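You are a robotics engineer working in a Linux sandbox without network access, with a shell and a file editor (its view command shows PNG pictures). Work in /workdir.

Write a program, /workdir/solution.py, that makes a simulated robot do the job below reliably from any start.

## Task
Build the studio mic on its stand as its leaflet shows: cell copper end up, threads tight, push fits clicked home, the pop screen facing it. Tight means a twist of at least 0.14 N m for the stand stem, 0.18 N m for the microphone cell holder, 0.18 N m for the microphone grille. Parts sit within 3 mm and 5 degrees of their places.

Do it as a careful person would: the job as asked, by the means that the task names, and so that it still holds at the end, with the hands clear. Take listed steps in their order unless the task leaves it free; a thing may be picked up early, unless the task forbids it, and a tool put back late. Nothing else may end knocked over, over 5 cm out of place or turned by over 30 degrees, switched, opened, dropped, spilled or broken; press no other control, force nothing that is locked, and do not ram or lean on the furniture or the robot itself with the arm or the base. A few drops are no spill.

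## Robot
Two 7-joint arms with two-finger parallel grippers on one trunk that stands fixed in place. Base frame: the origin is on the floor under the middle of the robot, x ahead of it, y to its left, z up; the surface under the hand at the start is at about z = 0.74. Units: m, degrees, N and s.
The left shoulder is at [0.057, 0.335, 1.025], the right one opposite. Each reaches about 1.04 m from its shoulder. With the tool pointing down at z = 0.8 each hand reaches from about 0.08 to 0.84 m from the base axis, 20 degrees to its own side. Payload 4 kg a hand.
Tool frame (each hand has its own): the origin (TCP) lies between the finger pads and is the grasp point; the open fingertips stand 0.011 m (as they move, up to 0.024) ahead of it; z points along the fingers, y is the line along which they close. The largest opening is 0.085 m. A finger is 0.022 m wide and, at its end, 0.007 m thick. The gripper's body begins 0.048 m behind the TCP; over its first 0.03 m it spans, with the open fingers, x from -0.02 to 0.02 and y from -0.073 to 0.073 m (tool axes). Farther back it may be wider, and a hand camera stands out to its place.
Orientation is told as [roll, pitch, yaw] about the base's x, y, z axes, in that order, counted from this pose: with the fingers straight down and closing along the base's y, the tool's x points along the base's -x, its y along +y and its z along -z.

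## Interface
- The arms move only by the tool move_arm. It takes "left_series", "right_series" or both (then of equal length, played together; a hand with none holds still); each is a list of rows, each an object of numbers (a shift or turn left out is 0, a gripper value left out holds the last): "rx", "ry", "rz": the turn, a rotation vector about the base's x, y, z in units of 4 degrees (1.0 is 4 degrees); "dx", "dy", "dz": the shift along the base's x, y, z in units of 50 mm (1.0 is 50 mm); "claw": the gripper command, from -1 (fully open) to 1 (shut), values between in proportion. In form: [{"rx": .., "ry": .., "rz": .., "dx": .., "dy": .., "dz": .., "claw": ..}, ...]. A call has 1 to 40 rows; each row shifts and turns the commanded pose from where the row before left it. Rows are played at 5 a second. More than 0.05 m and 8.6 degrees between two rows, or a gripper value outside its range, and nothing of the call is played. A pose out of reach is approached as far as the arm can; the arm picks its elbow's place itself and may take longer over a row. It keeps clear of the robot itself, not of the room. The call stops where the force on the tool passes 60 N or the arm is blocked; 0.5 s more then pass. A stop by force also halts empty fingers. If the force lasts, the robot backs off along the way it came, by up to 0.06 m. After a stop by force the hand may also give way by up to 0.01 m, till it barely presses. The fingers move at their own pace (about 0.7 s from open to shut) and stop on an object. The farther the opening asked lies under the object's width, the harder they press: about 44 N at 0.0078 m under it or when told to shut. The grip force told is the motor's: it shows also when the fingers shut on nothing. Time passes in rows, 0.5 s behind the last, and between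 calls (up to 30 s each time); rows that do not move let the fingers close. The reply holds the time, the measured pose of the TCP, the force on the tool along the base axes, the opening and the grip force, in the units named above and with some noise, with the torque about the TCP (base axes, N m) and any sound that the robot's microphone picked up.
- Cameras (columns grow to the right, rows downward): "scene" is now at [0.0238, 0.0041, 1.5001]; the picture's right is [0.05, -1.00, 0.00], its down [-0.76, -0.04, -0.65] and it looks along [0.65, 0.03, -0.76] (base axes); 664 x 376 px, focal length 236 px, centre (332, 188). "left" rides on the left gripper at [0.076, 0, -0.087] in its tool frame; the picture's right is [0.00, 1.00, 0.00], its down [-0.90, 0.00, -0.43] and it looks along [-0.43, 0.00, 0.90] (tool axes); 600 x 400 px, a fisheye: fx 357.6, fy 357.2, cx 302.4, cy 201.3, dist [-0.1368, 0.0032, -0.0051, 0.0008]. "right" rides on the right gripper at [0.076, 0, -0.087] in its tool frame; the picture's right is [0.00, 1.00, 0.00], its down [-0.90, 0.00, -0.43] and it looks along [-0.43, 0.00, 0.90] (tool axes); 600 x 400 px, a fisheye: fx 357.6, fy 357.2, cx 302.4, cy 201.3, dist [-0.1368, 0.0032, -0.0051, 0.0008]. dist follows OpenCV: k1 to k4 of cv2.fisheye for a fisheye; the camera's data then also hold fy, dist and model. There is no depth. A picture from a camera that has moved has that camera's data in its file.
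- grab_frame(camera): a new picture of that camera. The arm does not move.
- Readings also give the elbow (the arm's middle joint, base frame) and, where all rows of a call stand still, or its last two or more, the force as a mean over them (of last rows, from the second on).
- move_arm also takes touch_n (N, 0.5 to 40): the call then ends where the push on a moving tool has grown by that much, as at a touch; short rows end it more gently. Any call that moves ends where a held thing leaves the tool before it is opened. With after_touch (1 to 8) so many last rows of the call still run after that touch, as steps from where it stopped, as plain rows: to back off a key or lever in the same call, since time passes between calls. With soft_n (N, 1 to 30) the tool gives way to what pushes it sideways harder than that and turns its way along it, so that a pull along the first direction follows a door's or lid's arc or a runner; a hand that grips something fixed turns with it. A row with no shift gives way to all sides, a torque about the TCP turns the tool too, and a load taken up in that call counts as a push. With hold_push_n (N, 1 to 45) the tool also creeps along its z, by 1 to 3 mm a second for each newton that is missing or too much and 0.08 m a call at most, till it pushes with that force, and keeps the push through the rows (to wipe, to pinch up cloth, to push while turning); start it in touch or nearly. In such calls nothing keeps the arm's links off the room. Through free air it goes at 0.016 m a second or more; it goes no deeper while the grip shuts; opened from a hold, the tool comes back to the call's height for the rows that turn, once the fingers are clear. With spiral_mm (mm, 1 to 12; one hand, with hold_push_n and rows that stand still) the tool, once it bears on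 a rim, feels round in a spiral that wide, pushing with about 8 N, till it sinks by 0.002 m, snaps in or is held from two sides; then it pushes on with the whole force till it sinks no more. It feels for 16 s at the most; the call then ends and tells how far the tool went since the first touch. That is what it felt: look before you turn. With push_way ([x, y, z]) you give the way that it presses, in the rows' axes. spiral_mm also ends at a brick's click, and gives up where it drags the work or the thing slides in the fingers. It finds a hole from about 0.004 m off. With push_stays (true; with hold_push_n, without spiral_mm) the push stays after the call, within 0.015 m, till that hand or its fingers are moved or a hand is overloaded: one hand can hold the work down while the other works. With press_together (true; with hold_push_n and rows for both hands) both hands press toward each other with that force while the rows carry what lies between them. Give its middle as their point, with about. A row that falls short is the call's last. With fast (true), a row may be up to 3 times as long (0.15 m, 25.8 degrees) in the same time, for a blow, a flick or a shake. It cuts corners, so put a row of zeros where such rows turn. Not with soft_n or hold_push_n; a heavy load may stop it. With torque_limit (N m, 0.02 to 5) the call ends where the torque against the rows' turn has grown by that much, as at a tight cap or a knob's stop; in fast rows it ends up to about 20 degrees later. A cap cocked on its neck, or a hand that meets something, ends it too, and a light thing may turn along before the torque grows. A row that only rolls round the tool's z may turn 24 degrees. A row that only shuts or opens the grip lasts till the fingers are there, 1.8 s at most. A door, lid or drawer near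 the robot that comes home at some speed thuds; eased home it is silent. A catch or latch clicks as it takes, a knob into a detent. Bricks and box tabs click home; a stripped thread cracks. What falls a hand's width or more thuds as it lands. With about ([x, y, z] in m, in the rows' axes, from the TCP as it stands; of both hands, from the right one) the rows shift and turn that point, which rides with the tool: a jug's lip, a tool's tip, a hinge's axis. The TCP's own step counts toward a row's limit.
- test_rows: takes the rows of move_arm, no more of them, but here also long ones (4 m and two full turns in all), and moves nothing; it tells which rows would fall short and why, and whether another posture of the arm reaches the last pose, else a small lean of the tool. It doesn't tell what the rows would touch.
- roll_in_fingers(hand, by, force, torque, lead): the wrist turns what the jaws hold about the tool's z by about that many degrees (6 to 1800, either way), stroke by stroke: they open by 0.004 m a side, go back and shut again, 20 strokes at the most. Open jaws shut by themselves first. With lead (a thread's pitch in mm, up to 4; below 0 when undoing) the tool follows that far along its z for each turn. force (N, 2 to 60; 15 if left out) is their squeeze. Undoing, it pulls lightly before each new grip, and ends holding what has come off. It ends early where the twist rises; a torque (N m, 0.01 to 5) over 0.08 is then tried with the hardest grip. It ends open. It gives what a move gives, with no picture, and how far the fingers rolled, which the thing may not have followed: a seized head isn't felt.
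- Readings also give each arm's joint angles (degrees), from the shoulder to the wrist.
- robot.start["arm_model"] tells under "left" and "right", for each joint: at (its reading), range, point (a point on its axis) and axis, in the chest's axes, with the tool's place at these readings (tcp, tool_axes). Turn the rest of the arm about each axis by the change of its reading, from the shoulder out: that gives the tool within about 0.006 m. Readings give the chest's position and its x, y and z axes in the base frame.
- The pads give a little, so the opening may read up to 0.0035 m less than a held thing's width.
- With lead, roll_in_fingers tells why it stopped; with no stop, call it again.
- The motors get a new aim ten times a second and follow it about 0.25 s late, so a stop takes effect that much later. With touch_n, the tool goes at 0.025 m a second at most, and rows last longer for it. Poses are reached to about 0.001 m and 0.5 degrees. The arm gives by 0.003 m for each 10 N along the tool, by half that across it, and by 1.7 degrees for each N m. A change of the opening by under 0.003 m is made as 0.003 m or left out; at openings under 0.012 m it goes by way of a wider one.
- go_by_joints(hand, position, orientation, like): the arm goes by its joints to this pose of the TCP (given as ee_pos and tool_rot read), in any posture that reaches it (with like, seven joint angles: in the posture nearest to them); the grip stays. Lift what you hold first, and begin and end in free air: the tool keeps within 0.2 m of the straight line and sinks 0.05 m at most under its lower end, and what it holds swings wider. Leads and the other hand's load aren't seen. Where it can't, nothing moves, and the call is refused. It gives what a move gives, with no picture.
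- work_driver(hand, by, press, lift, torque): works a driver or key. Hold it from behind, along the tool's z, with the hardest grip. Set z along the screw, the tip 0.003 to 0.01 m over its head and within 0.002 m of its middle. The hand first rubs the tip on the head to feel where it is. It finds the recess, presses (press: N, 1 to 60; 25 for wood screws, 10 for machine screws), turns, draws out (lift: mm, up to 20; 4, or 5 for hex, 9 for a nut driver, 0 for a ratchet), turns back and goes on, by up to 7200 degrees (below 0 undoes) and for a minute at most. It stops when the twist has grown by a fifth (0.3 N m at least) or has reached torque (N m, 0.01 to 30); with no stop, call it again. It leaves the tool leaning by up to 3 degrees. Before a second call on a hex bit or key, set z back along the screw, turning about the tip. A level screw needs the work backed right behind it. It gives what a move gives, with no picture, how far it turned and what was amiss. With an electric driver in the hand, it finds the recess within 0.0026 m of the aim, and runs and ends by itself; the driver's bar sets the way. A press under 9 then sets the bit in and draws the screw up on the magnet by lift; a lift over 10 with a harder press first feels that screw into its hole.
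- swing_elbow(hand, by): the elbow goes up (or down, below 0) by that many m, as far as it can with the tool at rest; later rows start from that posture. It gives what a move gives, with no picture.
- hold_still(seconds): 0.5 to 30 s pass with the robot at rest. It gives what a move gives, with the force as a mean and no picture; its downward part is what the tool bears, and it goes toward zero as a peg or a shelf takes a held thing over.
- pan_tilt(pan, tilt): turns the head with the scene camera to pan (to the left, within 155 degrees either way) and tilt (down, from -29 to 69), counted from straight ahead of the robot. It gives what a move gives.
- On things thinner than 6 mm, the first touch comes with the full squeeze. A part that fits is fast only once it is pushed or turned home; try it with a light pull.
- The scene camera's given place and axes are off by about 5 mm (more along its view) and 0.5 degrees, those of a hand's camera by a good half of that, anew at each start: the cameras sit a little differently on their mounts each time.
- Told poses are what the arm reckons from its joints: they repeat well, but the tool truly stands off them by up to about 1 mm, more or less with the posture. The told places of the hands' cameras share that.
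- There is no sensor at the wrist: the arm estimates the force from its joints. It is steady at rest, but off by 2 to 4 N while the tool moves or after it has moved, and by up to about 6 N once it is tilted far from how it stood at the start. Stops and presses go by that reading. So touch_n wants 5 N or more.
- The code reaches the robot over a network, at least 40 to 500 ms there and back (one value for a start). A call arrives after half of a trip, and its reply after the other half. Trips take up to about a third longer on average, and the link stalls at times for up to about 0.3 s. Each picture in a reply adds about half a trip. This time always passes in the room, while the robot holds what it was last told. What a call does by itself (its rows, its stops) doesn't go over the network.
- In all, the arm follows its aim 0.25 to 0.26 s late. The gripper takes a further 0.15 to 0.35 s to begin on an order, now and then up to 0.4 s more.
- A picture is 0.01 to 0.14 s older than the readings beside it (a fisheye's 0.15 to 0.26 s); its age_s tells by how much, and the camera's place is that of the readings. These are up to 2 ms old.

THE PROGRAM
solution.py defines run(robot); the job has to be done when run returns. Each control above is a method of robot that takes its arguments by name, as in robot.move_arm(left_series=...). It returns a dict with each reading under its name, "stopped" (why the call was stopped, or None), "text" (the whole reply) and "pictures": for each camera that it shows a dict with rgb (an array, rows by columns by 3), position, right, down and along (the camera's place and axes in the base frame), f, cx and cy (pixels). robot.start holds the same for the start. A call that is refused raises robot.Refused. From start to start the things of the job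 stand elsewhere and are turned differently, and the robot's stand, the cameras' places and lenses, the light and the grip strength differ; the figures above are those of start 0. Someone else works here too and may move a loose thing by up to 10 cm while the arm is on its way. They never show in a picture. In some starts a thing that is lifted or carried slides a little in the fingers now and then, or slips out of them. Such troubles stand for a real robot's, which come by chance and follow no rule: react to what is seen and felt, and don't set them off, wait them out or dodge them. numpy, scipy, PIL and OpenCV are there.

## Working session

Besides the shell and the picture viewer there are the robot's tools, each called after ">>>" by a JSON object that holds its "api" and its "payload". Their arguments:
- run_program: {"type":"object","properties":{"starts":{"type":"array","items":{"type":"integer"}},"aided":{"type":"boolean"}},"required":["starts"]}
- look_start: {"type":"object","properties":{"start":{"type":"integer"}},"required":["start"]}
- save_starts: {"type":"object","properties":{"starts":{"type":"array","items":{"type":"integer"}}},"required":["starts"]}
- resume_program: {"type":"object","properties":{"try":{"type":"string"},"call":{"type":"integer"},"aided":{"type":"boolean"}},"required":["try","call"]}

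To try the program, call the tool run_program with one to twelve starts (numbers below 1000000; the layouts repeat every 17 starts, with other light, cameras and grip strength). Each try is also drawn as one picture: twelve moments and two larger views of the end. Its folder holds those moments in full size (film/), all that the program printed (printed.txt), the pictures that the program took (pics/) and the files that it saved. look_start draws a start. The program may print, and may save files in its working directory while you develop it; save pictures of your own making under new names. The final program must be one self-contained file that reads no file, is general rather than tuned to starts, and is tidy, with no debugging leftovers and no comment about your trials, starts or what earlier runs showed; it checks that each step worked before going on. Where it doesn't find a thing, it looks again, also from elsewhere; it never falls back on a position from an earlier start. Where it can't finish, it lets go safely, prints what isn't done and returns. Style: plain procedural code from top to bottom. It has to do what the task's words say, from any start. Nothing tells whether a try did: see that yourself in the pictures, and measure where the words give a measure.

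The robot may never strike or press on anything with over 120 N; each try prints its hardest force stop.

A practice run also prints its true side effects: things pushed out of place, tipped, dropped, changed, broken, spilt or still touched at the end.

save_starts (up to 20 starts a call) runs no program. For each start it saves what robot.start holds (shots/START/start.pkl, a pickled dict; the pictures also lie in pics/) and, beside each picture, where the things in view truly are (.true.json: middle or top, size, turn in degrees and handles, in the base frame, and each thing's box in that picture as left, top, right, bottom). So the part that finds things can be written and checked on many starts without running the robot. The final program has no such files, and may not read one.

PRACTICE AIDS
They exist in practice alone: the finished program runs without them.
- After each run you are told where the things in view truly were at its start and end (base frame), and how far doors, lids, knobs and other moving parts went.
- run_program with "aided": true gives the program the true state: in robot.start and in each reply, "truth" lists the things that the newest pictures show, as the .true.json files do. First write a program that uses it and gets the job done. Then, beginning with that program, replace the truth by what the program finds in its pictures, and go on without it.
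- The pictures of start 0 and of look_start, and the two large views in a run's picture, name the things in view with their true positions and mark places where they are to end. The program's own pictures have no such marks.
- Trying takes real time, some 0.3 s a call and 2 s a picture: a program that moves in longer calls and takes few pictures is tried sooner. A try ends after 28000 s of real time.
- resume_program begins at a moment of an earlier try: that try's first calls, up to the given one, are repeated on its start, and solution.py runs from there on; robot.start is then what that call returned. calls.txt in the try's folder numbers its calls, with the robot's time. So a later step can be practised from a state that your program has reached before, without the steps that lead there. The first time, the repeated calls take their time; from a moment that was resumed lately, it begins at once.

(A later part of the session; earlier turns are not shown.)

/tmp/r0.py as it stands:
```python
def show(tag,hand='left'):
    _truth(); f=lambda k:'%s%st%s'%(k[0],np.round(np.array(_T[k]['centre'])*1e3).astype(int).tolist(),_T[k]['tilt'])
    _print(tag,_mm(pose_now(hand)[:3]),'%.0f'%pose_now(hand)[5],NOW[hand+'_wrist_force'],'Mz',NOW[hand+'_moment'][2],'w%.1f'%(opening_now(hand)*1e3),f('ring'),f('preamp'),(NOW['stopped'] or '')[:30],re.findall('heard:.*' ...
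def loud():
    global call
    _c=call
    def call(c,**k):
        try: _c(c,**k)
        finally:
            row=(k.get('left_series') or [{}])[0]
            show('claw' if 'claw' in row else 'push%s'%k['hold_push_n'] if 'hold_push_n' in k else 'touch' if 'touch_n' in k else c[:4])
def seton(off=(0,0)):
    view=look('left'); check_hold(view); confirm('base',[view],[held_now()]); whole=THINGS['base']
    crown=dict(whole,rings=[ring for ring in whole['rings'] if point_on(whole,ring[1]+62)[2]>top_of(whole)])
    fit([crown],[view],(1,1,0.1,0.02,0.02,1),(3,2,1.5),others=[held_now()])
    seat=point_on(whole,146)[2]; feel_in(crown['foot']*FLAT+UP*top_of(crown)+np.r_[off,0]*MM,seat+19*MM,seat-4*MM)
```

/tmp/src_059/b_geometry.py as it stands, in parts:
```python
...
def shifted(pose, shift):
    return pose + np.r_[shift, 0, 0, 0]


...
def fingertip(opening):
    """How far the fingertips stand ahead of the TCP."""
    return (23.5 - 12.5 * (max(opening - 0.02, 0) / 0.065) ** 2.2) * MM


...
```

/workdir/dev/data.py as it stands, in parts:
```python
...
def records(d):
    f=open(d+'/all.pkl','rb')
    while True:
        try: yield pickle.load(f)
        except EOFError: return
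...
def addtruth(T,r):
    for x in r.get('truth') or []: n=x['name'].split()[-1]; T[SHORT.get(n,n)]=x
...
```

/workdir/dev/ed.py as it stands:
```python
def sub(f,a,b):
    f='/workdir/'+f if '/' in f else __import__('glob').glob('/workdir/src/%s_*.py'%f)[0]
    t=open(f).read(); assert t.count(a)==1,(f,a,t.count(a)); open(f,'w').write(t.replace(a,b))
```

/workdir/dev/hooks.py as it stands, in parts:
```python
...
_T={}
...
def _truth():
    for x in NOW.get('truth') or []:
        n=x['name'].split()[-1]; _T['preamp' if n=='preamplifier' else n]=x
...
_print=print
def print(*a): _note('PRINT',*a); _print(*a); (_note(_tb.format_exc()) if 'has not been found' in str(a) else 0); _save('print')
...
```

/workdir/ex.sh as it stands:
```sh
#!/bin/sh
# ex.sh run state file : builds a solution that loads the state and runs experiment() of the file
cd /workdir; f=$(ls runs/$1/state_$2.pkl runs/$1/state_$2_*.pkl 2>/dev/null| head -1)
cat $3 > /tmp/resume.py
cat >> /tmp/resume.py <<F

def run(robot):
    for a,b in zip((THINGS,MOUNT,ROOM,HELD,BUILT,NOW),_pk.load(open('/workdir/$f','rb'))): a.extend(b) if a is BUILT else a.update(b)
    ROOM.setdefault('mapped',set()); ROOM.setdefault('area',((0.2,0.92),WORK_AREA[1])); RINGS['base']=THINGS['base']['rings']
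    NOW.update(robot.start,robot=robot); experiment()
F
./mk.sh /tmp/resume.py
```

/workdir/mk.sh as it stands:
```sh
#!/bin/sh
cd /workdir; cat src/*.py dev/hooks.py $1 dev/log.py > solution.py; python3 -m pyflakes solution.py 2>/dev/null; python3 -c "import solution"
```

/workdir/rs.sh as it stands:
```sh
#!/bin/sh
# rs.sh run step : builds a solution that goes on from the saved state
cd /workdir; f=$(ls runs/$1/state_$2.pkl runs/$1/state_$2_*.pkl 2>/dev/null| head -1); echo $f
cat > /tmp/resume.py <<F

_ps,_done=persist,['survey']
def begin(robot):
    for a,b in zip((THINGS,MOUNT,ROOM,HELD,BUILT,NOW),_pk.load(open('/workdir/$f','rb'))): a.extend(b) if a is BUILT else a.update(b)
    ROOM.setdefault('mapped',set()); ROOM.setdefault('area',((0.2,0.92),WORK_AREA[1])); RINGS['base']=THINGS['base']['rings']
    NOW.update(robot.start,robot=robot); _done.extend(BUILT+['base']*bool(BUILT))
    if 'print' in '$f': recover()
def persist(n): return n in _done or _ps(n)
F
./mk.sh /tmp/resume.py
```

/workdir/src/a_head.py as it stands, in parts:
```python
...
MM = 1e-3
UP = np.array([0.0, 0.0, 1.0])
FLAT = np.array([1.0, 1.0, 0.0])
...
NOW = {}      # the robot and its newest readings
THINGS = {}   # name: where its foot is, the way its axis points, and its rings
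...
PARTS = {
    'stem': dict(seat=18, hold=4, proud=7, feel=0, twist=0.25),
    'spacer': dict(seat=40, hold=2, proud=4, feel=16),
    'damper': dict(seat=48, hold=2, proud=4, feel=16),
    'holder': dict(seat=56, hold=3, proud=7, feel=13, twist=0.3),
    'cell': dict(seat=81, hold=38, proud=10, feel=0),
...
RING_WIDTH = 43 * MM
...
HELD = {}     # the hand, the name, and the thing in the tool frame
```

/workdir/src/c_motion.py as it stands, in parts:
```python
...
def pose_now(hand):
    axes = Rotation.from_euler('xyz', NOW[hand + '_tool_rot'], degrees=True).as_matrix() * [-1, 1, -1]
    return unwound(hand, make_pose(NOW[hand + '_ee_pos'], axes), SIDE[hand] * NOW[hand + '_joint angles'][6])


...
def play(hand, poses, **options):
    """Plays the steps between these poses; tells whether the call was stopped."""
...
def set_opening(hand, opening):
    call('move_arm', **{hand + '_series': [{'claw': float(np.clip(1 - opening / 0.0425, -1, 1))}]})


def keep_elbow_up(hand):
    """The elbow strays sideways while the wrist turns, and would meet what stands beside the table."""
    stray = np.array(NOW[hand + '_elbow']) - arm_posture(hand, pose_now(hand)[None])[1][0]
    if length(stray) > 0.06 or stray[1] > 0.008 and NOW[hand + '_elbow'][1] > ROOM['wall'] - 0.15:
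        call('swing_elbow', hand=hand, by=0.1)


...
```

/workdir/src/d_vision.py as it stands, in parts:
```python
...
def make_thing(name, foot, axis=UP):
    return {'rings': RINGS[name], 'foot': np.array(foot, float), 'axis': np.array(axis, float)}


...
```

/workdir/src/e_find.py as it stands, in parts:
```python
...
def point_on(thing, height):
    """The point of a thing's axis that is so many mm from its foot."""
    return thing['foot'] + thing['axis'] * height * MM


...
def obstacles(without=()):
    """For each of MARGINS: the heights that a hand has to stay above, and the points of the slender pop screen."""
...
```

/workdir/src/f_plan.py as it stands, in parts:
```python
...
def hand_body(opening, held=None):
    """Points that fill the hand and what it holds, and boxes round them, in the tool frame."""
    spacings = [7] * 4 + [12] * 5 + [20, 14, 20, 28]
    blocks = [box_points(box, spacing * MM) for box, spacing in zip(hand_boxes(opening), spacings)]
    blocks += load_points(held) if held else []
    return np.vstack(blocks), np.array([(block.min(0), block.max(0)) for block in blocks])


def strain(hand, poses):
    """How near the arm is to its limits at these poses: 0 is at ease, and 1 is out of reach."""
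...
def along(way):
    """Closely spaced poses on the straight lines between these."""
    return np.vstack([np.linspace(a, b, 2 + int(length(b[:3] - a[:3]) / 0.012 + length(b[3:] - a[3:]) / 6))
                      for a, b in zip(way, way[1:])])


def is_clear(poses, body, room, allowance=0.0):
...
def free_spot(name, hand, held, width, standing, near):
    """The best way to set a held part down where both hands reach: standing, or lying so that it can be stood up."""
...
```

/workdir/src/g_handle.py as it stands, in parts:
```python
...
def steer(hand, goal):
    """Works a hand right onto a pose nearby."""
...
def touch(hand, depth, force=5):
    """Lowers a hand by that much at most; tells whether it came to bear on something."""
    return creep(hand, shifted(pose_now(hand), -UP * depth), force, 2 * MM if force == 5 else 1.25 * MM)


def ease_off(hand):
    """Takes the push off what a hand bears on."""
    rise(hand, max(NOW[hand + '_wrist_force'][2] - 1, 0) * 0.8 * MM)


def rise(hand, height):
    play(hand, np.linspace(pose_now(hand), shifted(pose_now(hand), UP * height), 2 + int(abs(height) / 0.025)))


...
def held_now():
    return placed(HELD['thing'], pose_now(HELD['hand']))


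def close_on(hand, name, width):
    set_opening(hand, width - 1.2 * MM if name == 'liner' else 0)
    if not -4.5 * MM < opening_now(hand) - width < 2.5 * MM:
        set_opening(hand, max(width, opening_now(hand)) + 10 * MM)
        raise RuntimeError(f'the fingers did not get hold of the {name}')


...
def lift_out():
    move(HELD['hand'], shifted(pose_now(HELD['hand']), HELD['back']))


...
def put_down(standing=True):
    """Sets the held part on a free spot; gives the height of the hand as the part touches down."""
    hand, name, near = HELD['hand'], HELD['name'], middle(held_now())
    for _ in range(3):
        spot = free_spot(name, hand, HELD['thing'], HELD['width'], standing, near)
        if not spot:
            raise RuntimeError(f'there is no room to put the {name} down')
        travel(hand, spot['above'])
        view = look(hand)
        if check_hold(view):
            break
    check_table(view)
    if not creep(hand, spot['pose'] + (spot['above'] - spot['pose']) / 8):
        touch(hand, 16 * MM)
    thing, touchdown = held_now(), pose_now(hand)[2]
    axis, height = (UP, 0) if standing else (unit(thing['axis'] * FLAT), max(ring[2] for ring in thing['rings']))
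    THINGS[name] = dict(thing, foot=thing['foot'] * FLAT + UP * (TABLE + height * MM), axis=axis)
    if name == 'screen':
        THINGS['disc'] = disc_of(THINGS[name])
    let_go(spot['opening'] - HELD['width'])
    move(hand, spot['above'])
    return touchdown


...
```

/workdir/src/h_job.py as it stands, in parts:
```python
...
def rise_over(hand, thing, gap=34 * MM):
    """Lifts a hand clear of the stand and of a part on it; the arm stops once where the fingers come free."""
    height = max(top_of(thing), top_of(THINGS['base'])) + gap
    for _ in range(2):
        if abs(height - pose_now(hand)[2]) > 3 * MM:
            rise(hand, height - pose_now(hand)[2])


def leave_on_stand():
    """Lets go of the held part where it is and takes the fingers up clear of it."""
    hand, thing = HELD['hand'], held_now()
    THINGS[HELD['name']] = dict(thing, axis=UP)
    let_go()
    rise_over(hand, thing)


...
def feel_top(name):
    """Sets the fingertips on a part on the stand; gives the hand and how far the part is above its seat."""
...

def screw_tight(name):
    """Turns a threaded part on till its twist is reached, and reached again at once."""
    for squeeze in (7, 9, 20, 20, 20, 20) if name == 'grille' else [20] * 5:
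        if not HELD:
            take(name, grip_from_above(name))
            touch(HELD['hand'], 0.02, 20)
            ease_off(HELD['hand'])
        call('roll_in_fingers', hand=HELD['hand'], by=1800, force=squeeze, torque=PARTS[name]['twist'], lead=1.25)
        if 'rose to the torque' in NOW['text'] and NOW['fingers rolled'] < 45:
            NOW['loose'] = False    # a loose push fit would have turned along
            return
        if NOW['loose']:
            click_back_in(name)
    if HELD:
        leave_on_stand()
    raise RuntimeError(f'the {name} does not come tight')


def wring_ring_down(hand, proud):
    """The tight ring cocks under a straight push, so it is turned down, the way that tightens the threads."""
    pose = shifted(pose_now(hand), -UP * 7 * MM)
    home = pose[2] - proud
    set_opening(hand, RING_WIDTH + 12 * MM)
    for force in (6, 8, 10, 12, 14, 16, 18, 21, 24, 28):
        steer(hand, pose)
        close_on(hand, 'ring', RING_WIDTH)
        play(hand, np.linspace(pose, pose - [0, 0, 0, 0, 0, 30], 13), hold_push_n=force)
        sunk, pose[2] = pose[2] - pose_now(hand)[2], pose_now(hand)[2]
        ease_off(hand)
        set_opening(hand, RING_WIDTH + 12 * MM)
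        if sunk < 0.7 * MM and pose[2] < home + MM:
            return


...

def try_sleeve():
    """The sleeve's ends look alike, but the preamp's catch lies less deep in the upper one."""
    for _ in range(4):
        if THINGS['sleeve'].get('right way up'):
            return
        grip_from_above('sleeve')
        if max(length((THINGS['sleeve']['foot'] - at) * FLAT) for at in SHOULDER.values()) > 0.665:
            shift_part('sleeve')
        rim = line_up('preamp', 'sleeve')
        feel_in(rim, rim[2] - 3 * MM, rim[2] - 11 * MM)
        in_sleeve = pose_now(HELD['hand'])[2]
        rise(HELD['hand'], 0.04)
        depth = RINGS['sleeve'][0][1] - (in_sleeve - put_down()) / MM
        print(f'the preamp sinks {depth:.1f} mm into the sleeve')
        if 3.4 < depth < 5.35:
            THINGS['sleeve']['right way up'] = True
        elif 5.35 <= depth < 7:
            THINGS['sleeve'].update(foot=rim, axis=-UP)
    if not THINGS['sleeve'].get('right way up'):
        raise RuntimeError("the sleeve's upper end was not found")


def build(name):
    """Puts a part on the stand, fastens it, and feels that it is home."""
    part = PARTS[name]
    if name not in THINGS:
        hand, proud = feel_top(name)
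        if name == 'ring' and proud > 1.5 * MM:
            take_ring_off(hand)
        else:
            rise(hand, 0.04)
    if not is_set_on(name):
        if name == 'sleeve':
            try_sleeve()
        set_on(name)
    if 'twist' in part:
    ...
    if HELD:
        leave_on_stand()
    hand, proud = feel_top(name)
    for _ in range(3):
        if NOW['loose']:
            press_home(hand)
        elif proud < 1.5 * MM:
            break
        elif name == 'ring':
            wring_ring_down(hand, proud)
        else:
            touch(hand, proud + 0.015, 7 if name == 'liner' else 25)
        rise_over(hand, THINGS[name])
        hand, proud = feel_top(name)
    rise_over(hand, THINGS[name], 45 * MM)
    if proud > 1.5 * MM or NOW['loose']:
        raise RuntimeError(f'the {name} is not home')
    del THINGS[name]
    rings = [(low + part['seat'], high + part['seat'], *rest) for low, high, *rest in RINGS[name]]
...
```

```bash
cd /workdir; cut -c1-120 $(ls -d runs/* | tail -1)/show.txt | sed 's/, /,/g'
```

```text
hold [608.1,9.3,988.6] -30 [0.5,-0.5,1.7] Mz -0.34 w42.5 r[608,8,969]t0 p[606,9,893]t0  
grab [608.1,9.3,988.6] -30 [0.5,-0.5,1.7] Mz -0.34 w42.5 r[608,8,969]t0 p[606,9,893]t0  
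move [607.2,9.5,967.7] -30 [0.8,-1.1,1.7] Mz -0.08 w42.5 r[607,9,948]t0 p[606,9,893]t0  
move [607.2,10.3,959.3] -30 [-0.7,-0.3,0.9] Mz -0.09 w42.5 r[607,10,940]t0 p[606,9,893]t0  
move [607.3,10.3,956.2] -30 [-1.5,0.0,0.9] Mz 0.02 w42.5 r[607,10,937]t0 p[606,9,893]t0  
move [607.0,9.3,953.2] -30 [-0.1,-1.2,1.5] Mz 0.01 w42.5 r[607,8,934]t0 p[606,9,893]t0  
touch [606.9,9.9,926.8] -30 [-1.3,0.9,1.7] Mz -0.01 w42.5 r[607,9,907]t0 p[606,9,893]t0 stopped in row 17 (left ha
claw [606.9,9.8,926.9] -30 [-1.0,0.8,1.2] Mz -0.01 w57.1 r[607,9,907]t3 p[606,9,893]t0  
move [606.4,9.9,961.4] -30 [0.1,-0.1,1.6] Mz -0.11 w57.1 r[607,9,907]t3 p[606,9,893]t0  
claw [606.5,10.1,961.1] -30 [0.2,0.0,1.5] Mz -0.12 w37.2 r[607,9,907]t3 p[606,9,893]t0  
touch [606.8,10.1,932.9] -30 [-2.2,-0.9,1.8] Mz -0.13 w37.2 r[607,9,907]t3 p[606,9,893]t0 stopped in row 17 (left 
touch [606.9,10.1,932.9] -30 [-2.1,-0.3,2.4] Mz -0.1 w37.2 r[607,9,907]t3 p[606,9,893]t0 stopped in row 4 (left ha
claw [606.9,10.0,932.9] -30 [-1.8,-0.7,1.7] Mz -0.11 w55.2 r[607,9,907]t3 p[606,9,893]t0  
move [607.1,9.9,925.3] -30 [-1.2,-1.3,2.5] Mz 0.01 w55.2 r[607,9,907]t3 p[606,9,893]t0  
claw [607.3,9.6,926.1] -30 [-1.3,-1.3,2.4] Mz 0.01 w42.5 r[607,9,907]t3 p[606,9,893]t0  
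push6 [606.8,9.4,926.0] -60 [-0.7,-1.7,5.0] Mz 0.03 w42.5 r[607,9,907]t2 p[606,10,893]t0  
move [606.5,9.6,926.1] -60 [0.1,-2.9,0.0] Mz 0.03 w42.5 r[606,9,907]t2 p[606,10,893]t0  
claw [606.6,10.4,927.2] -60 [-0.9,-0.4,2.3] Mz -0.05 w55.2 r[607,9,907]t3 p[606,9,893]t0  
move [606.9,8.8,925.2] -30 [-0.8,-0.8,3.1] Mz -0.13 w55.2 r[607,9,907]t3 p[606,9,893]t0  
move [606.8,10.2,926.6] -30 [-0.9,-0.9,2.9] Mz -0.06 w55.2 r[607,9,907]t3 p[606,9,893]t0  
claw [606.5,9.7,926.7] -30 [-1.5,-2.3,2.2] Mz -0.07 w42.7 r[607,9,907]t3 p[606,10,893]t0  
push8 [606.4,10.1,925.7] -60 [-2.7,-2.7,9.0] Mz -0.14 w42.7 r[606,9,905]t3 p[606,10,893]t0  
move [606.6,9.9,925.7] -60 [-2.9,-1.7,2.3] Mz -0.18 w42.7 r[607,9,905]t3 p[606,9,893]t0  
claw [607.4,10.7,927.7] -61 [0.2,-0.6,1.5] Mz -0.14 w55.7 r[606,9,905]t3 p[606,9,893]t0  
move [606.8,9.5,926.0] -30 [-0.1,-0.7,1.1] Mz -0.18 w55.7 r[606,9,905]t3 p[606,9,893]t0  
move [606.7,10.1,925.3] -30 [-0.3,-0.2,0.4] Mz -0.2 w55.7 r[606,9,905]t3 p[606,9,893]t0  
claw [606.4,9.9,925.1] -30 [-0.3,-0.6,0.8] Mz -0.25 w42.7 r[606,9,905]t3 p[606,9,893]t0  
push10 [606.0,9.7,921.5] -60 [-3.3,-0.4,9.5] Mz 0.04 w42.7 r[606,9,902]t3 p[606,9,893]t0  
move [606.0,9.9,921.5] -60 [-1.9,-1.9,2.9] Mz 0.0 w42.7 r[606,9,902]t3 p[606,9,893]t0  
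claw [607.1,10.1,923.2] -60 [-0.8,-1.0,2.6] Mz -0.13 w54.7 r[606,9,902]t3 p[606,9,893]t0  
move [606.6,10.0,920.3] -31 [-0.5,0.0,1.7] Mz 0.08 w54.7 r[606,9,902]t3 p[606,9,893]t0  
move [606.6,10.0,921.3] -31 [-1.6,0.3,1.6] Mz 0.01 w54.7 r[606,9,902]t3 p[606,9,893]t0  
move [607.5,10.0,922.9] -31 [-0.4,-0.3,1.6] Mz -0.07 w54.7 r[606,9,902]t3 p[606,9,893]t0  
move [606.4,10.2,921.2] -31 [-0.2,0.1,1.3] Mz -0.08 w54.7 r[606,9,902]t3 p[606,9,893]t0  
move [606.5,10.2,921.4] -31 [-0.1,0.1,1.3] Mz -0.08 w54.7 r[606,9,902]t3 p[606,9,893]t0  
claw [606.6,9.9,921.3] -30 [-0.4,-1.7,1.9] Mz -0.13 w42.5 r[606,9,902]t3 p[606,10,893]t0  
push12 [606.2,9.2,915.3] -60 [-0.8,-1.0,9.7] Mz -0.06 w42.5 r[606,9,896]t3 p[606,9,893]t0  
move [606.0,9.5,915.3] -61 [0.7,-3.1,0.5] Mz -0.09 w42.5 r[606,9,896]t3 p[606,10,893]t0  
claw [606.7,10.5,915.1] -60 [0.7,0.2,1.4] Mz -0.12 w55.2 r[606,9,896]t3 p[606,9,893]t0  
move [606.8,9.5,915.8] -30 [-0.9,-0.1,0.9] Mz -0.14 w55.2 r[606,9,896]t3 p[606,9,893]t0  
move [607.1,11.0,915.4] -30 [-1.3,0.4,1.6] Mz -0.2 w55.2 r[606,9,896]t3 p[606,9,893]t0  
move [607.0,9.4,915.5] -30 [-1.6,0.5,1.3] Mz -0.22 w55.2 r[606,9,896]t3 p[606,9,893]t0  
move [607.2,10.7,915.4] -30 [-1.1,0.5,1.4] Mz -0.21 w55.2 r[606,9,896]t3 p[606,9,893]t0  
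move [606.8,9.7,914.4] -31 [-0.8,-0.8,1.0] Mz -0.15 w55.2 r[606,9,896]t3 p[606,9,893]t0  
claw [606.8,9.6,914.7] -31 [-0.4,-1.1,1.2] Mz -0.15 w42.7 r[606,9,896]t3 p[606,9,893]t0  
push14 [606.1,8.5,909.6] -60 [-1.4,3.0,13.4] Mz -0.05 w42.7 r[606,9,891]t1 p[606,9,893]t0  
move [606.0,9.0,909.6] -60 [2.0,-0.3,1.5] Mz -0.08 w42.7 r[606,9,891]t1 p[606,9,893]t0  
claw [606.2,10.1,910.9] -60 [-0.9,0.8,1.2] Mz -0.13 w55.7 r[606,9,891]t1 p[606,9,893]t0  
move [607.5,10.0,909.2] -30 [0.4,-1.2,1.8] Mz -0.14 w55.7 r[606,9,891]t1 p[606,9,893]t0  
move [606.6,10.2,909.7] -30 [0.5,-0.9,1.9] Mz -0.2 w55.7 r[606,9,891]t1 p[606,9,893]t0  
move [606.6,10.2,909.6] -30 [0.5,-0.8,1.8] Mz -0.21 w55.7 r[606,9,891]t1 p[606,9,893]t0  
move [607.5,10.5,909.5] -30 [-0.2,-1.3,1.9] Mz -0.17 w55.7 r[606,9,891]t1 p[606,9,893]t0  
move [607.4,10.4,909.9] -30 [-0.4,-1.4,1.8] Mz -0.18 w55.7 r[606,9,891]t1 p[606,9,893]t0  
claw [607.2,9.4,909.9] -30 [-0.7,-1.6,1.4] Mz -0.15 w42.7 r[606,9,891]t1 p[606,9,893]t0  
push16 [606.4,8.2,909.4] -60 [-3.7,0.1,15.1] Mz -0.07 w42.7 r[606,8,890]t0 p[606,9,893]t0  
move [606.3,8.5,909.4] -60 [-0.7,-2.1,1.2] Mz -0.09 w42.7 r[606,9,891]t0 p[606,9,893]t0  
claw [607.1,9.7,909.4] -60 [0.9,-1.3,1.2] Mz -0.06 w54.7 r[606,9,891]t0 p[606,9,893]t0  
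```

```bash
cd /workdir; sed -n '1,75p' src/f_plan.py; cat /tmp/r0.py - > /tmp/r1.py <<'E'
def experiment():
    seton((0.8,-0.5)); show('in'); loud(); hand='left'
    for force in (10,12,13,14,16):
        pose=pose_now(hand); play(hand,np.linspace(pose,pose-[0,0,0,0,0,30],13),hold_push_n=force); _print(NOW['left_elbow'],np.round(NOW['left_joint angles'])); keep_elbow_up(hand)
    ease_off(hand); leave_on_stand()
E
./ex.sh 073_start158 ring /tmp/r1.py && echo built
```

```text
# ---------------------------------------------------------------- planning

def other_hand(hand):
    return 'left' if hand == 'right' else 'right'


def load_of(hand):
    return HELD['thing'] if HELD.get('hand') == hand else None


def load_points(held):
    return [solid_points(thing, 7) for thing in ([held, disc_of(held)] if 'face' in held else [held])]


def hand_body(opening, held=None):
    """Points that fill the hand and what it holds, and boxes round them, in the tool frame."""
    spacings = [7] * 4 + [12] * 5 + [20, 14, 20, 28]
    blocks = [box_points(box, spacing * MM) for box, spacing in zip(hand_boxes(opening), spacings)]
    blocks += load_points(held) if held else []
    return np.vstack(blocks), np.array([(block.min(0), block.max(0)) for block in blocks])


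def strain(hand, poses):
    """How near the arm is to its limits at these poses: 0 is at ease, and 1 is out of reach."""
    wrist, elbow, (twist, bend, roll) = arm_posture(hand, poses)
    span, parked = length(wrist - SHOULDER[hand]), PARK[other_hand(hand)][:2]
    return np.max([ramp(span, 0.68, 0.729), ramp(span, 0.36, 0.29), ramp(bend, 45, 22), ramp(bend, 105, 114),
                   ramp(abs(twist), 110, 160), ramp(abs(roll), 110, 165), ramp(wrist[:, 0], 0.27, 0.19),
                   ramp(length(wrist[:, :2] - parked), 0.3, 0.22), ramp(length(poses[:, :2] - parked), 0.26, 0.2),
                   ramp(ROOM['wall'] - elbow[:, 1], 0.13, 0.08), ramp(ROOM['wall'] - wrist[:, 1], 0.11, 0.065)], axis=0)


def along(way):
    """Closely spaced poses on the straight lines between these."""
    return np.vstack([np.linspace(a, b, 2 + int(length(b[:3] - a[:3]) / 0.012 + length(b[3:] - a[3:]) / 6))
                      for a, b in zip(way, way[1:])])


def is_clear(poses, body, room, allowance=0.0):
    axes, (points, boxes), margin = tool_axes(poses), body, room['margin'] - allowance
    points = poses[:, None, :3] + points @ axes.transpose(0, 2, 1)
    if (points[..., 2] < room['heights'][map_index(points)] - allowance).any():
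        return False
    slender = ((room['slender'] - poses[:, None, :3]) @ axes).reshape(-1, 1, 3)
    slender = slender[length(slender[:, 0, :2]) < 0.125]
    return not ((slender > boxes[:, 0] - margin) & (slender < boxes[:, 1] + margin)).all(2).any()


def detours(start, goal):
    """Ways from one pose to another, shortest first."""
    chance = np.random.default_rng(0)
    ways = [np.array([start, goal])]
    for _ in range(300):
        way = np.array([start, start, goal, goal])
        way[1:3, :2] += chance.choice([0, 0, 0.3], (2, 1)) * [[1], [-1]] * (goal - start)[:2]
        way[1:3, :2] += chance.choice([0, 1], (2, 1)) * chance.normal([-0.03, 0], 0.08, (2, 2))
        way[1:3, 2] = np.maximum(way[1:3, 2], chance.uniform(0.85, 1.06))
        way[1:3, 3:5] *= chance.choice([0, 1], (2, 1))
        way[1:3, 5] = start[5] + np.sort(chance.choice([0, 0, 0.3, 0.7, 1, 1], 2)) * (goal - start)[5]
        ways.append(way)
    weights = [1, 1, 1, 1e-3, 1e-3, 3e-4]
    return sorted(ways, key=lambda way: length(np.diff(way, axis=0) * weights).sum() + 0.01 * len(way))


def find_way(hand, start, goal, body):
    ways = detours(start, goal)
    for room in obstacles():
        if is_clear(np.array([start, goal]), body, room, MM):
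            for way in ways:
                poses = along(way)[2:-1]
                if not len(poses) or strain(hand, poses).max() < 1 and is_clear(poses, body, room, MM):
                    return list(way[1:])
    return []
built
```

>>> {"api": "resume_program", "payload": {"try": "073_start158", "call": 729, "aided": true}}

```text
start 158: the program ran to its end; ended at 1508 s after 19 calls; force stops 0; side effects: none; picture: runs/075_start158/film.png
truly, at the start (base frame, m): microphone stand base middle [0.647, 0.007, 0.755], turned -83.0 degrees; brass spacer middle [0.449, 0.089, 0.744], turned 121.0 degrees; orange rubber damper middle [0.489, 0.018, 0.744], turned -100.0 degrees; copper-topped cell middle [0.492, 0.05, 0.765], turned -71.0 degrees; red trim ring middle [0.472, 0.163, 0.744], turned -97.0 degrees; yellow foam liner middle [0.491, -0.049, 0.754], turned -35.0 degrees; stand stem middle [0.527, -0.143, 0.753], turned -132.0 degrees; microphone cell holder middle [0.602, 0.314, 0.761], turned -170.0 degrees; blue microphone sleeve middle [0.531, -0.273, 0.761], turned 39.0 degrees; microphone preamplifier middle [0.511, 0.271, 0.759], turned -10.0 degrees; microphone capsule middle [0.706, -0.093, 0.751], turned -78.0 degrees; microphone grille middle [0.408, -0.123, 0.763], turned -1.0 degrees; pop screen middle [0.69, 0.206, 0.855], turned -95.0 degrees; peg board middle [0.688, 0.181, 0.754], turned -95.0 degrees
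truly, at the end (base frame, m): microphone stand base middle [0.606, 0.009, 0.755], turned -78.0 degrees; red trim ring middle [0.606, 0.009, 0.89], turned 102.0 degrees; yellow foam liner middle [0.491, -0.049, 0.754], turned -35.0 degrees; stand stem middle [0.606, 0.009, 0.782], turned -47.0 degrees; microphone cell holder middle [0.606, 0.009, 0.826], turned 40.0 degrees; blue microphone sleeve middle [0.606, 0.009, 0.847], turned -58.0 degrees; microphone preamplifier middle [0.606, 0.009, 0.893], turned -66.0 degrees; microphone capsule middle [0.606, 0.009, 0.916], turned -157.0 degrees; microphone grille middle [0.408, -0.123, 0.763], turned -1.0 degrees; pop screen middle [0.69, 0.206, 0.855], turned -95.0 degrees; peg board middle [0.688, 0.181, 0.754], turned -95.0 degrees; microphone leaflet middle [0.869, -0.014, 0.873], turned -87.0 degrees; brass thumb nut middle [0.595, -0.463, 0.895], turned -90.0 degrees; valve guard middle [0.595, -0.56, 0.881], turned -90.0 degrees; valve middle [0.595, -0.51, 0.828], turned -90.0 degrees; valve middle [0.595, -0.56, 0.828], turned -90.0 degrees
[0.372, 0.213, 1.282] [ 22.  53. -23.  49.  18.  81.  21.]
[0.379, 0.2209, 1.2769] [ 20.  54. -29.  50.  23.  81.  48.]
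[0.3799, 0.2209, 1.275] [ 20.  54. -28.  51.  23.  80.  78.]
[0.3808, 0.219, 1.2728] [ 20.  54. -28.  50.  22.  80. 109.]
[0.3858, 0.227, 1.2702] [ 19.  55. -32.  51.  26.  80. 137.]
```

```bash
cd /workdir; cut -c1-120 $(ls -d runs/* | tail -1)/show.txt | sed 's/, /,/g'
```

```text
in [607.4,9.4,927.8] -30 [-0.8,1.2,1.8] Mz -0.03 w42.5 r[607,9,908]t0 p[606,9,893]t0 stopped in row 17 (left hand)
push10 [606.2,9.5,925.0] -60 [-2.8,1.6,8.0] Mz 0.02 w42.5 r[606,9,906]t1 p[606,9,893]t0  
push12 [606.1,9.1,919.6] -90 [-4.7,2.2,10.4] Mz 0.07 w42.5 r[606,9,900]t1 p[606,9,893]t0  
swin [606.1,9.1,919.5] -90 [-4.3,1.8,10.6] Mz 0.06 w42.5 r[606,9,900]t1 p[606,9,893]t0  
push13 [605.9,9.2,911.6] -120 [-4.9,1.8,12.3] Mz 0.06 w42.5 r[606,9,892]t1 p[606,9,893]t0  
swin [606.0,9.3,911.4] -120 [-4.8,1.8,11.8] Mz 0.03 w42.5 r[606,9,892]t1 p[606,9,893]t0  
push14 [605.5,9.0,910.0] -150 [-5.9,3.0,13.5] Mz -0.05 w42.5 r[606,9,890]t0 p[606,9,893]t0  
swin [605.5,9.0,909.9] -150 [-5.7,2.9,13.6] Mz -0.07 w42.5 r[606,9,890]t0 p[606,9,893]t0  
push16 [605.8,9.1,909.8] -180 [-5.5,3.0,15.7] Mz 0.04 w42.5 r[606,9,890]t0 p[606,9,893]t0  
swin [605.8,9.2,909.7] -180 [-5.8,2.7,16.4] Mz -0.05 w42.5 r[606,9,890]t0 p[606,9,893]t0  
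move [605.8,9.3,909.8] -180 [-2.6,0.1,-0.5] Mz -0.04 w42.5 r[606,9,890]t0 p[606,9,893]t0  
claw [605.8,9.4,910.0] -180 [-0.1,0.0,3.1] Mz -0.11 w57.1 r[606,9,890]t0 p[606,9,893]t0  
move [607.1,9.2,962.1] -180 [-0.1,0.0,1.5] Mz -0.08 w57.1 r[606,9,890]t0 p[606,9,893]t0  
```

```bash
cd /workdir; cp -r src /tmp/src_073; PYTHONPATH=dev python3 - <<'E'
from ed import sub
t=open('src/h_job.py').read()
old=t[t.index('def wring_ring_down'):t.index('def try_sleeve')]
new='''def wring(hand, start, lift=0.0, **options):
    """Turns the gripped ring on, the way that tightens the threads; out of room, the hand first goes back to start."""
    pose = pose_now(hand)
    stroke = np.linspace(pose, pose + [0, 0, lift, 0, 0, -30], 13)
    if strain(hand, stroke).max() > 0.95 or not is_clear(stroke, hand_body(0.06), obstacles(['base', 'ring'])[1]):
        ease_off(hand)
        set_opening(hand, RING_WIDTH + 12 * MM)
        steer(hand, np.r_[pose[:3], start[3:]])
        set_opening(hand, 0)
    stopped = play(hand, stroke, **options)
    keep_elbow_up(hand)
    return stopped


def wring_ring_down():
    """The tight ring cocks under a straight push, so it is turned as it is pushed."""
    hand, seat = HELD['hand'], point_on(THINGS['base'], PARTS['ring']['seat'])[2]
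    start = pose_now(hand)
    for force in (10, 12, 13, 14, 16, 18, 21, 24):
        before = held_now()['foot'][2] - seat
        wring(hand, start, hold_push_n=force)
        proud = held_now()['foot'][2] - seat
        if proud < 0.3 * MM or before - proud < 0.7 * MM and (proud < 2 * MM or force > 14):
            break
    ease_off(hand)


def take_ring_off(hand):
    """A ring that hangs askew on the stand goes back to the table; a hard pull would take the preamp along."""
    ring = make_thing('ring', point_on(THINGS['base'], PARTS['ring']['seat']))
    set_opening(hand, RING_WIDTH + 18 * MM)
    start = np.r_[ring['foot'] + UP * (fingertip(RING_WIDTH) + 4 * MM), pose_now(hand)[3:]]
    steer(hand, start)
    del THINGS['ring']
    close_on(hand, 'ring', RING_WIDTH)
    if any(wring(hand, start, lift * MM, touch_n=10) for lift in (3, 4, 5, 6)):
        set_opening(hand, RING_WIDTH + 18 * MM)
        raise RuntimeError('the ring is jammed')
    held = make_thing('ring', UP * (fingertip(RING_WIDTH) + MM), -UP)
    HELD.update(hand=hand, name='ring', width=RING_WIDTH, thing=held, back=UP * 0.05)
    lift_out()
    put_down()


'''
sub('h',old,new)
sub('h',"""        screw_tight(name)
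    if HELD:""","""        screw_tight(name)
    if HELD and name == 'ring':
        wring_ring_down()
    if HELD:""")
sub('h',"""        elif name == 'ring':
            wring_ring_down(hand, proud)
""","""        elif name == 'ring' and proud > 6 * MM:
            take_ring_off(hand)
            raise RuntimeError('the ring had cocked')
""")
sub('h',"if name == 'ring' and proud > 1.5 * MM:","if name == 'ring' and proud > 6 * MM:")
sub('g',"""        spot = free_spot(name, hand, HELD['thing'], HELD['width'], standing, near)
        if not spot:
            raise""","""        for spare in (0, 6 * MM, 14 * MM):    # the fingertips may stand out beyond the part
            held = dict(HELD['thing'], foot=HELD['thing']['foot'] + UP * spare)
            spot = free_spot(name, hand, held, HELD['width'], standing, near)
            if spot:
                break
        else:
            raise""")
E
grep -n "haven" src/f_plan.py; grep -n "wring" dev/hooks.py; cat /tmp/r0.py - > /tmp/r1.py <<'E'
def experiment():
    seton(); hand='left'; rise(hand,6*MM); steer(hand,shifted(pose_now(hand),np.array([3,-2,0])*MM)); leave_on_stand(); show('dropped')
    feel_top('ring'); touch(hand,.01,10); show('pressed'); rise_over(hand,THINGS['ring']); del THINGS['ring']
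    global wring
    _w=wring
    def wring(*a,**k):
        r=_w(*a,**k); show('wring'); return r
    try: build('ring')
    except RuntimeError as e: _print(e)
    show('end')
E
sed -i "s/ROOM.setdefault('area',((0.2,0.92),WORK_AREA\[1\]))/ROOM.setdefault('rim',((0.21,0.29),WORK_AREA[1]))/" ex.sh rs.sh; ./ex.sh 073_start158 ring /tmp/r1.py && echo built
```

```text
90:    NOW['haven'].pop(hand, None)
94:    NOW['haven'][hand] = way[-1]
built
```

>>> {"api": "resume_program", "payload": {"try": "073_start158", "call": 729, "aided": true}}

```text
start 158: the program ran to its end; ended at 1654 s after 104 calls; force stops 0; side effects: none; picture: runs/076_start158/film.png
truly, at the start (base frame, m): microphone stand base middle [0.647, 0.007, 0.755], turned -83.0 degrees; brass spacer middle [0.449, 0.089, 0.744], turned 121.0 degrees; orange rubber damper middle [0.489, 0.018, 0.744], turned -100.0 degrees; copper-topped cell middle [0.492, 0.05, 0.765], turned -71.0 degrees; red trim ring middle [0.472, 0.163, 0.744], turned -97.0 degrees; yellow foam liner middle [0.491, -0.049, 0.754], turned -35.0 degrees; stand stem middle [0.527, -0.143, 0.753], turned -132.0 degrees; microphone cell holder middle [0.602, 0.314, 0.761], turned -170.0 degrees; blue microphone sleeve middle [0.531, -0.273, 0.761], turned 39.0 degrees; microphone preamplifier middle [0.511, 0.271, 0.759], turned -10.0 degrees; microphone capsule middle [0.706, -0.093, 0.751], turned -78.0 degrees; microphone grille middle [0.408, -0.123, 0.763], turned -1.0 degrees; pop screen middle [0.69, 0.206, 0.855], turned -95.0 degrees; peg board middle [0.688, 0.181, 0.754], turned -95.0 degrees
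truly, at the end (base frame, m): microphone stand base middle [0.605, 0.01, 0.755], turned -79.0 degrees; red trim ring middle [0.606, 0.01, 0.89], turned 10.0 degrees; yellow foam liner middle [0.491, -0.049, 0.754], turned -35.0 degrees; microphone cell holder middle [0.605, 0.01, 0.826], turned 40.0 degrees; blue microphone sleeve middle [0.605, 0.01, 0.847], turned -67.0 degrees; microphone preamplifier middle [0.605, 0.01, 0.893], turned -84.0 degrees; microphone capsule middle [0.605, 0.01, 0.916], turned -175.0 degrees; microphone grille middle [0.408, -0.123, 0.763], turned -1.0 degrees; pop screen middle [0.69, 0.206, 0.855], turned -95.0 degrees; peg board middle [0.688, 0.181, 0.754], turned -95.0 degrees; microphone leaflet middle [0.869, -0.014, 0.873], turned -87.0 degrees; orange tray middle [0.677, -0.35, 0.754], turned -90.0 degrees
```

```bash
cd /workdir; cut -c1-130 $(ls -d runs/* | tail -1)/show.txt | sed 's/, /,/g'
```

```text
dropped [609.2,8.5,961.0] -30 [-0.4,-0.7,0.5] Mz -0.26 w57.1 r[608,8,906]t16 p[606,9,893]t0  
pressed [609.7,7.8,933.7] -30 [-0.8,0.4,5.1] Mz -0.08 w37.7 r[608,8,906]t16 p[606,9,893]t0 stopped in row 9 (left hand):  
wring [606.2,10.0,913.0] -60 [-1.3,-2.8,-1.7] Mz -0.08 w42.0 r[607,8,907]t16 p[606,10,894]t0  
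wring [606.4,10.4,916.2] -91 [-0.1,-1.4,-4.4] Mz -0.12 w42.0 r[607,8,910]t16 p[606,10,894]t0  
wring [606.7,10.8,923.2] -120 [1.8,-0.8,0.5] Mz -0.18 w42.0 r[606,9,917]t15 p[605,10,893]t0  
wring [606.7,10.2,929.2] -150 [1.1,-0.6,1.5] Mz -0.18 w42.0 r[606,9,923]t15 p[605,10,893]t0  
wring [329.1,309.4,1079.3] -40 [-0.7,-1.0,2.1] Mz -0.22 w64.8 r[607,10,906]t4 p[606,10,893]t0  
wring [329.1,309.4,1079.3] -40 [-0.8,-1.0,2.0] Mz -0.21 w64.8 r[606,10,899]t10 p[606,10,893]t0  
wring [329.2,309.4,1079.7] -40 [-0.4,-1.6,1.6] Mz -0.18 w64.8 r[606,10,895]t8 p[606,10,893]t0  
wring [329.2,309.4,1079.6] -40 [0.2,-0.8,1.5] Mz -0.15 w64.8 r[606,10,890]t0 p[606,10,893]t0  
end [329.6,309.5,1079.5] -40 [0.8,-0.4,1.3] Mz -0.18 w64.8 r[606,10,890]t0 p[605,10,893]t0  
```

```bash
cd /workdir; grep -E "lineup| in |hold|sag" runs/076_start158/notes.txt | cut -c1-120; grep -B2 hold_push runs/076_start158/log.txt | sed 's/ q\[[^]]*\]//' | cut -c1-170; cd dev; python3 - <<'E'
from data import *
for n,name,kw,r,p in records('../runs/076_start158'):
    T={}; addtruth(T,r)
    if n>88 and 'ring' in T: print(n,T['ring']['centre'],T['ring']['tilt'],T['ring']['foot_top_z'],T['preamp']['centre'])
E
```

```text
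2 1471  hold ring True 0.57 [0.7,-0.3,23.8] [0.6,1.0,-0.1] tilt0.0
7 1481 in ring [0.3,-0.0,163.0]
47 1548  hold ring False 0.38 [-2.9,-0.3,13.5] [3.7,2.4,-4.2] tilt16.0
50 1553  hold ring True 0.34 [-3.0,-0.5,13.5] [4.0,3.1,-3.5] tilt15.0
87 1615  sag ring -0.9 ref [-0.6,0.1,24.4] true [0.8,-0.8,0.1] tilt0.0
87 1615  hold ring True 0.61 [-0.3,-0.3,24.4] [0.4,-0.8,0.1] tilt0.0
87 1615 lineup ring relerr [1.4,0.7] crown-whole [-0.2,0.0]
92 1624 in ring [-0.2,0.1,162.9]
92 1624.2 move_arm right=24 touch_n=5 p[0.607,0.0099,0.9273] r[-0.2,0.0,-148.0] ey-0.13 F[-2.4,0.7,-0.5] Mz0.2 w0.0427 | stopped in row 17 (right hand): the force on the 
# in ring [-0.2,0.1,162.9]
93 1627.5 move_arm right=12 hold_push_n=10 p[0.6075,0.0097,0.9261] r[-0.2,0.2,-178.0] ey-0.11 F[-3.7,-0.2,9.8] Mz0.03 w0.0427 | 
94 1630.7 move_arm right=12 hold_push_n=12 p[0.6068,0.0094,0.9196] r[-0.5,0.1,152.1] ey-0.10 F[-4.1,-2.0,10.2] Mz-0.06 w0.0427 | 
95 1634.0 move_arm right=12 hold_push_n=13 p[0.6066,0.0095,0.9163] r[-0.5,-0.3,122.0] ey-0.10 F[-5.3,-4.0,12.6] Mz-0.05 w0.0427 | 
96 1636.0 swing_elbow hand=right by=0.1 p[0.6071,0.0094,0.9146] r[-0.4,-0.4,121.9] ey-0.14 F[-5.3,-1.9,11.1] Mz-0.05 w0.0427 | right hand out of reach, approached as far 
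97 1639.3 move_arm right=12 hold_push_n=14 p[0.6068,0.0097,0.9098] r[-0.3,-0.7,92.1] ey-0.13 F[-6.3,-3.5,13.3] Mz0.06 w0.0425 | 
89 [0.606, 0.011, 0.939] 0 [0.935, 0.943] [0.605, 0.01, 0.893]
90 [0.607, 0.01, 0.936] 0 [0.932, 0.94] [0.605, 0.01, 0.893]
91 [0.606, 0.01, 0.933] 0 [0.929, 0.937] [0.605, 0.01, 0.893]
92 [0.606, 0.01, 0.907] 1 [0.903, 0.911] [0.605, 0.01, 0.893]
93 [0.607, 0.01, 0.906] 4 [0.9, 0.912] [0.606, 0.01, 0.893]
94 [0.606, 0.01, 0.899] 10 [0.892, 0.907] [0.606, 0.01, 0.893]
95 [0.606, 0.01, 0.896] 8 [0.889, 0.904] [0.606, 0.01, 0.893]
96 [0.606, 0.01, 0.895] 8 [0.888, 0.902] [0.606, 0.01, 0.893]
97 [0.606, 0.01, 0.89] 0 [0.886, 0.895] [0.606, 0.01, 0.893]
98 [0.606, 0.01, 0.89] 0 [0.886, 0.895] [0.606, 0.01, 0.893]
99 [0.606, 0.01, 0.89] 0 [0.886, 0.895] [0.605, 0.01, 0.893]
100 [0.606, 0.01, 0.89] 0 [0.886, 0.895] [0.605, 0.01, 0.893]
101 [0.606, 0.01, 0.89] 0 [0.886, 0.895] [0.605, 0.01, 0.893]
102 [0.606, 0.01, 0.89] 0 [0.886, 0.895] [0.605, 0.01, 0.893]
103 [0.606, 0.01, 0.89] 0 [0.886, 0.895] [0.605, 0.01, 0.893]
104 [0.606, 0.01, 0.89] 0 [0.886, 0.895] [0.605, 0.01, 0.893]
```

```bash
cd /workdir; cat /tmp/r0.py - > /tmp/r1.py <<'E'
def experiment():
    seton(); hand='left'; p0=pose_now(hand); rise(hand,8*MM)
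    for off in ((1.6,0),(0,1.6),(2.4,-1),(-1.8,0)):
      for forces,k in (((10,12,13,14,16),0),((6,9,11,13,15),.25)):
        _truth(); c=np.array(_T['ring']['centre']); d=(np.array(_T['preamp']['centre'])-c)*FLAT
        steer(hand,shifted(pose_now(hand),d+np.r_[off,0]*MM)); touch(hand,.02); _truth()
        o='%s %s h%.1f t%d |'%(off,k,(pose_now(hand)[2]-p0[2])*1e3,_T['ring']['tilt']); n=0
        for f in forces:
            pose=pose_now(hand); F=np.array(NOW[hand+'_wrist_force'])
            play(hand,np.linspace(pose,pose+np.r_[F[:2]*k*MM,0,0,0,-30],13),hold_push_n=f); _truth(); n+=1
            o+=' %.0f t%d F%.0f,%.0f;'%((pose_now(hand)[2]-.9098)*1e3,_T['ring']['tilt'],*NOW[hand+'_wrist_force'][:2])
            if pose_now(hand)[2]<.9108 or _T['ring']['tilt']>17: break
        ease_off(hand); _print(o,flush=True)
        pose=pose_now(hand); goal=np.r_[pose[:2],p0[2]+2*MM,0,0,p0[5]]
        play(hand,np.linspace(pose,goal,41)); rise(hand,8*MM); keep_elbow_up(hand); _truth()
        if _T['ring']['tilt']>6 or NOW['loose']: show('bad'); _print('bad',_T['ring']['tilt'],NOW['loose']); return
E
./ex.sh 073_start158 ring /tmp/r1.py && echo built
```

```text
built
```

>>> {"api": "resume_program", "payload": {"try": "073_start158", "call": 729, "aided": true}}

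```text
start 158: the program ran to its end; ended at 1729 s after 99 calls; force stops 0; side effects: mc band is still touched; picture: runs/077_start158/film.png
truly, at the start (base frame, m): microphone stand base middle [0.647, 0.007, 0.755], turned -83.0 degrees; brass spacer middle [0.449, 0.089, 0.744], turned 121.0 degrees; orange rubber damper middle [0.489, 0.018, 0.744], turned -100.0 degrees; copper-topped cell middle [0.492, 0.05, 0.765], turned -71.0 degrees; red trim ring middle [0.472, 0.163, 0.744], turned -97.0 degrees; yellow foam liner middle [0.491, -0.049, 0.754], turned -35.0 degrees; stand stem middle [0.527, -0.143, 0.753], turned -132.0 degrees; microphone cell holder middle [0.602, 0.314, 0.761], turned -170.0 degrees; blue microphone sleeve middle [0.531, -0.273, 0.761], turned 39.0 degrees; microphone preamplifier middle [0.511, 0.271, 0.759], turned -10.0 degrees; microphone capsule middle [0.706, -0.093, 0.751], turned -78.0 degrees; microphone grille middle [0.408, -0.123, 0.763], turned -1.0 degrees; pop screen middle [0.69, 0.206, 0.855], turned -95.0 degrees; peg board middle [0.688, 0.181, 0.754], turned -95.0 degrees
truly, at the end (base frame, m): microphone stand base middle [0.598, 0.009, 0.755], turned -52.0 degrees; brass spacer middle [0.598, 0.009, 0.784], turned 145.0 degrees; orange rubber damper middle [0.598, 0.009, 0.792], turned -31.0 degrees; red trim ring middle [0.597, 0.009, 0.918], turned -108.0 degrees; yellow foam liner middle [0.491, -0.049, 0.754], turned -35.0 degrees; stand stem middle [0.598, 0.009, 0.782], turned -21.0 degrees; microphone cell holder middle [0.598, 0.009, 0.826], turned 67.0 degrees; blue microphone sleeve middle [0.598, 0.009, 0.847], turned -39.0 degrees; microphone preamplifier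 middle [0.598, 0.009, 0.893], turned -68.0 degrees; microphone capsule middle [0.598, 0.009, 0.916], turned -159.0 degrees; microphone grille middle [0.408, -0.123, 0.763], turned -1.0 degrees; pop screen middle [0.69, 0.206, 0.855], turned -95.0 degrees; peg board middle [0.688, 0.181, 0.754], turned -95.0 degrees; microphone leaflet middle [0.869, -0.014, 0.873], turned -87.0 degrees; brass thumb nut middle [0.595, -0.463, 0.895], turned -90.0 degrees; valve guard middle [0.595, -0.56, 0.881], turned -90.0 degrees
(1.6, 0) 0 h1.2 t0 | 16 t2 F-4,-1; 16 t3 F-6,2; 9 t3 F-4,0; 1 t2 F-6,2; -0 t0 F-6,3;
(1.6, 0) 0.25 h-0.1 t0 | 17 t1 F-3,-0; 14 t1 F-0,-1; 9 t1 F-3,-0; 0 t1 F-2,0;
(0, 1.6) 0 h-0.5 t1 | 13 t0 F0,-1; 7 t0 F-2,-2; -0 t0 F-1,-1;
(0, 1.6) 0.25 h-1.0 t1 | 14 t1 F-1,-1; 12 t1 F-2,0; 8 t0 F-1,-1; -0 t0 F-3,-1;
(2.4, -1) 0 h0.9 t1 | 16 t3 F-6,2; 15 t4 F-6,3; 10 t4 F-6,2; 1 t4 F-7,3; -1 t0 F-8,4;
(2.4, -1) 0.25 h0.3 t1 | 16 t2 F-4,1; 16 t2 F-3,-1; 14 t2 F-3,1; 7 t2 F-1,2; -1 t0 F-2,3;
(-1.8, 0) 0 h-1.2 t1 | 12 t1 F-1,2; 7 t1 F-2,1; -0 t1 F-1,0;
(-1.8, 0) 0.25 h-1.5 t1 | 14 t1 F0,-0; 12 t1 F1,1; 7 t0 F0,1; -1 t0 F-1,1;
```

```bash
cd /workdir; PYTHONPATH=dev python3 - <<'E'
from ed import sub
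sub('h','''    """Turns the gripped ring on, the way that tightens the threads; out of room, the hand first goes back to start."""
    pose = pose_now(hand)
    stroke = np.linspace(pose, pose + [0, 0, lift, 0, 0, -30], 13)
''','''    """Turns the gripped ring the way that tightens the threads, giving way to what pushes it sideways.

    A hand that has no room to turn on first takes a new grip, with the bearing that it had at the start.
    """
    pose, give = pose_now(hand), np.array(NOW[hand + '_wrist_force'][:2]) * 0.25 * MM
    stroke = np.linspace(pose, pose + [*give, lift, 0, 0, -30], 13)
''')
sub('h',"(10, 12, 13, 14, 16, 18, 21, 24)","(6, 9, 11, 13, 15, 17, 20, 24, 28)")
sub('h',"force > 14","force > 15")
E
cat src/*.py > solution.py; awk 'length>120' solution.py; python3 -c "import solution" && echo built
```

```text
built
```

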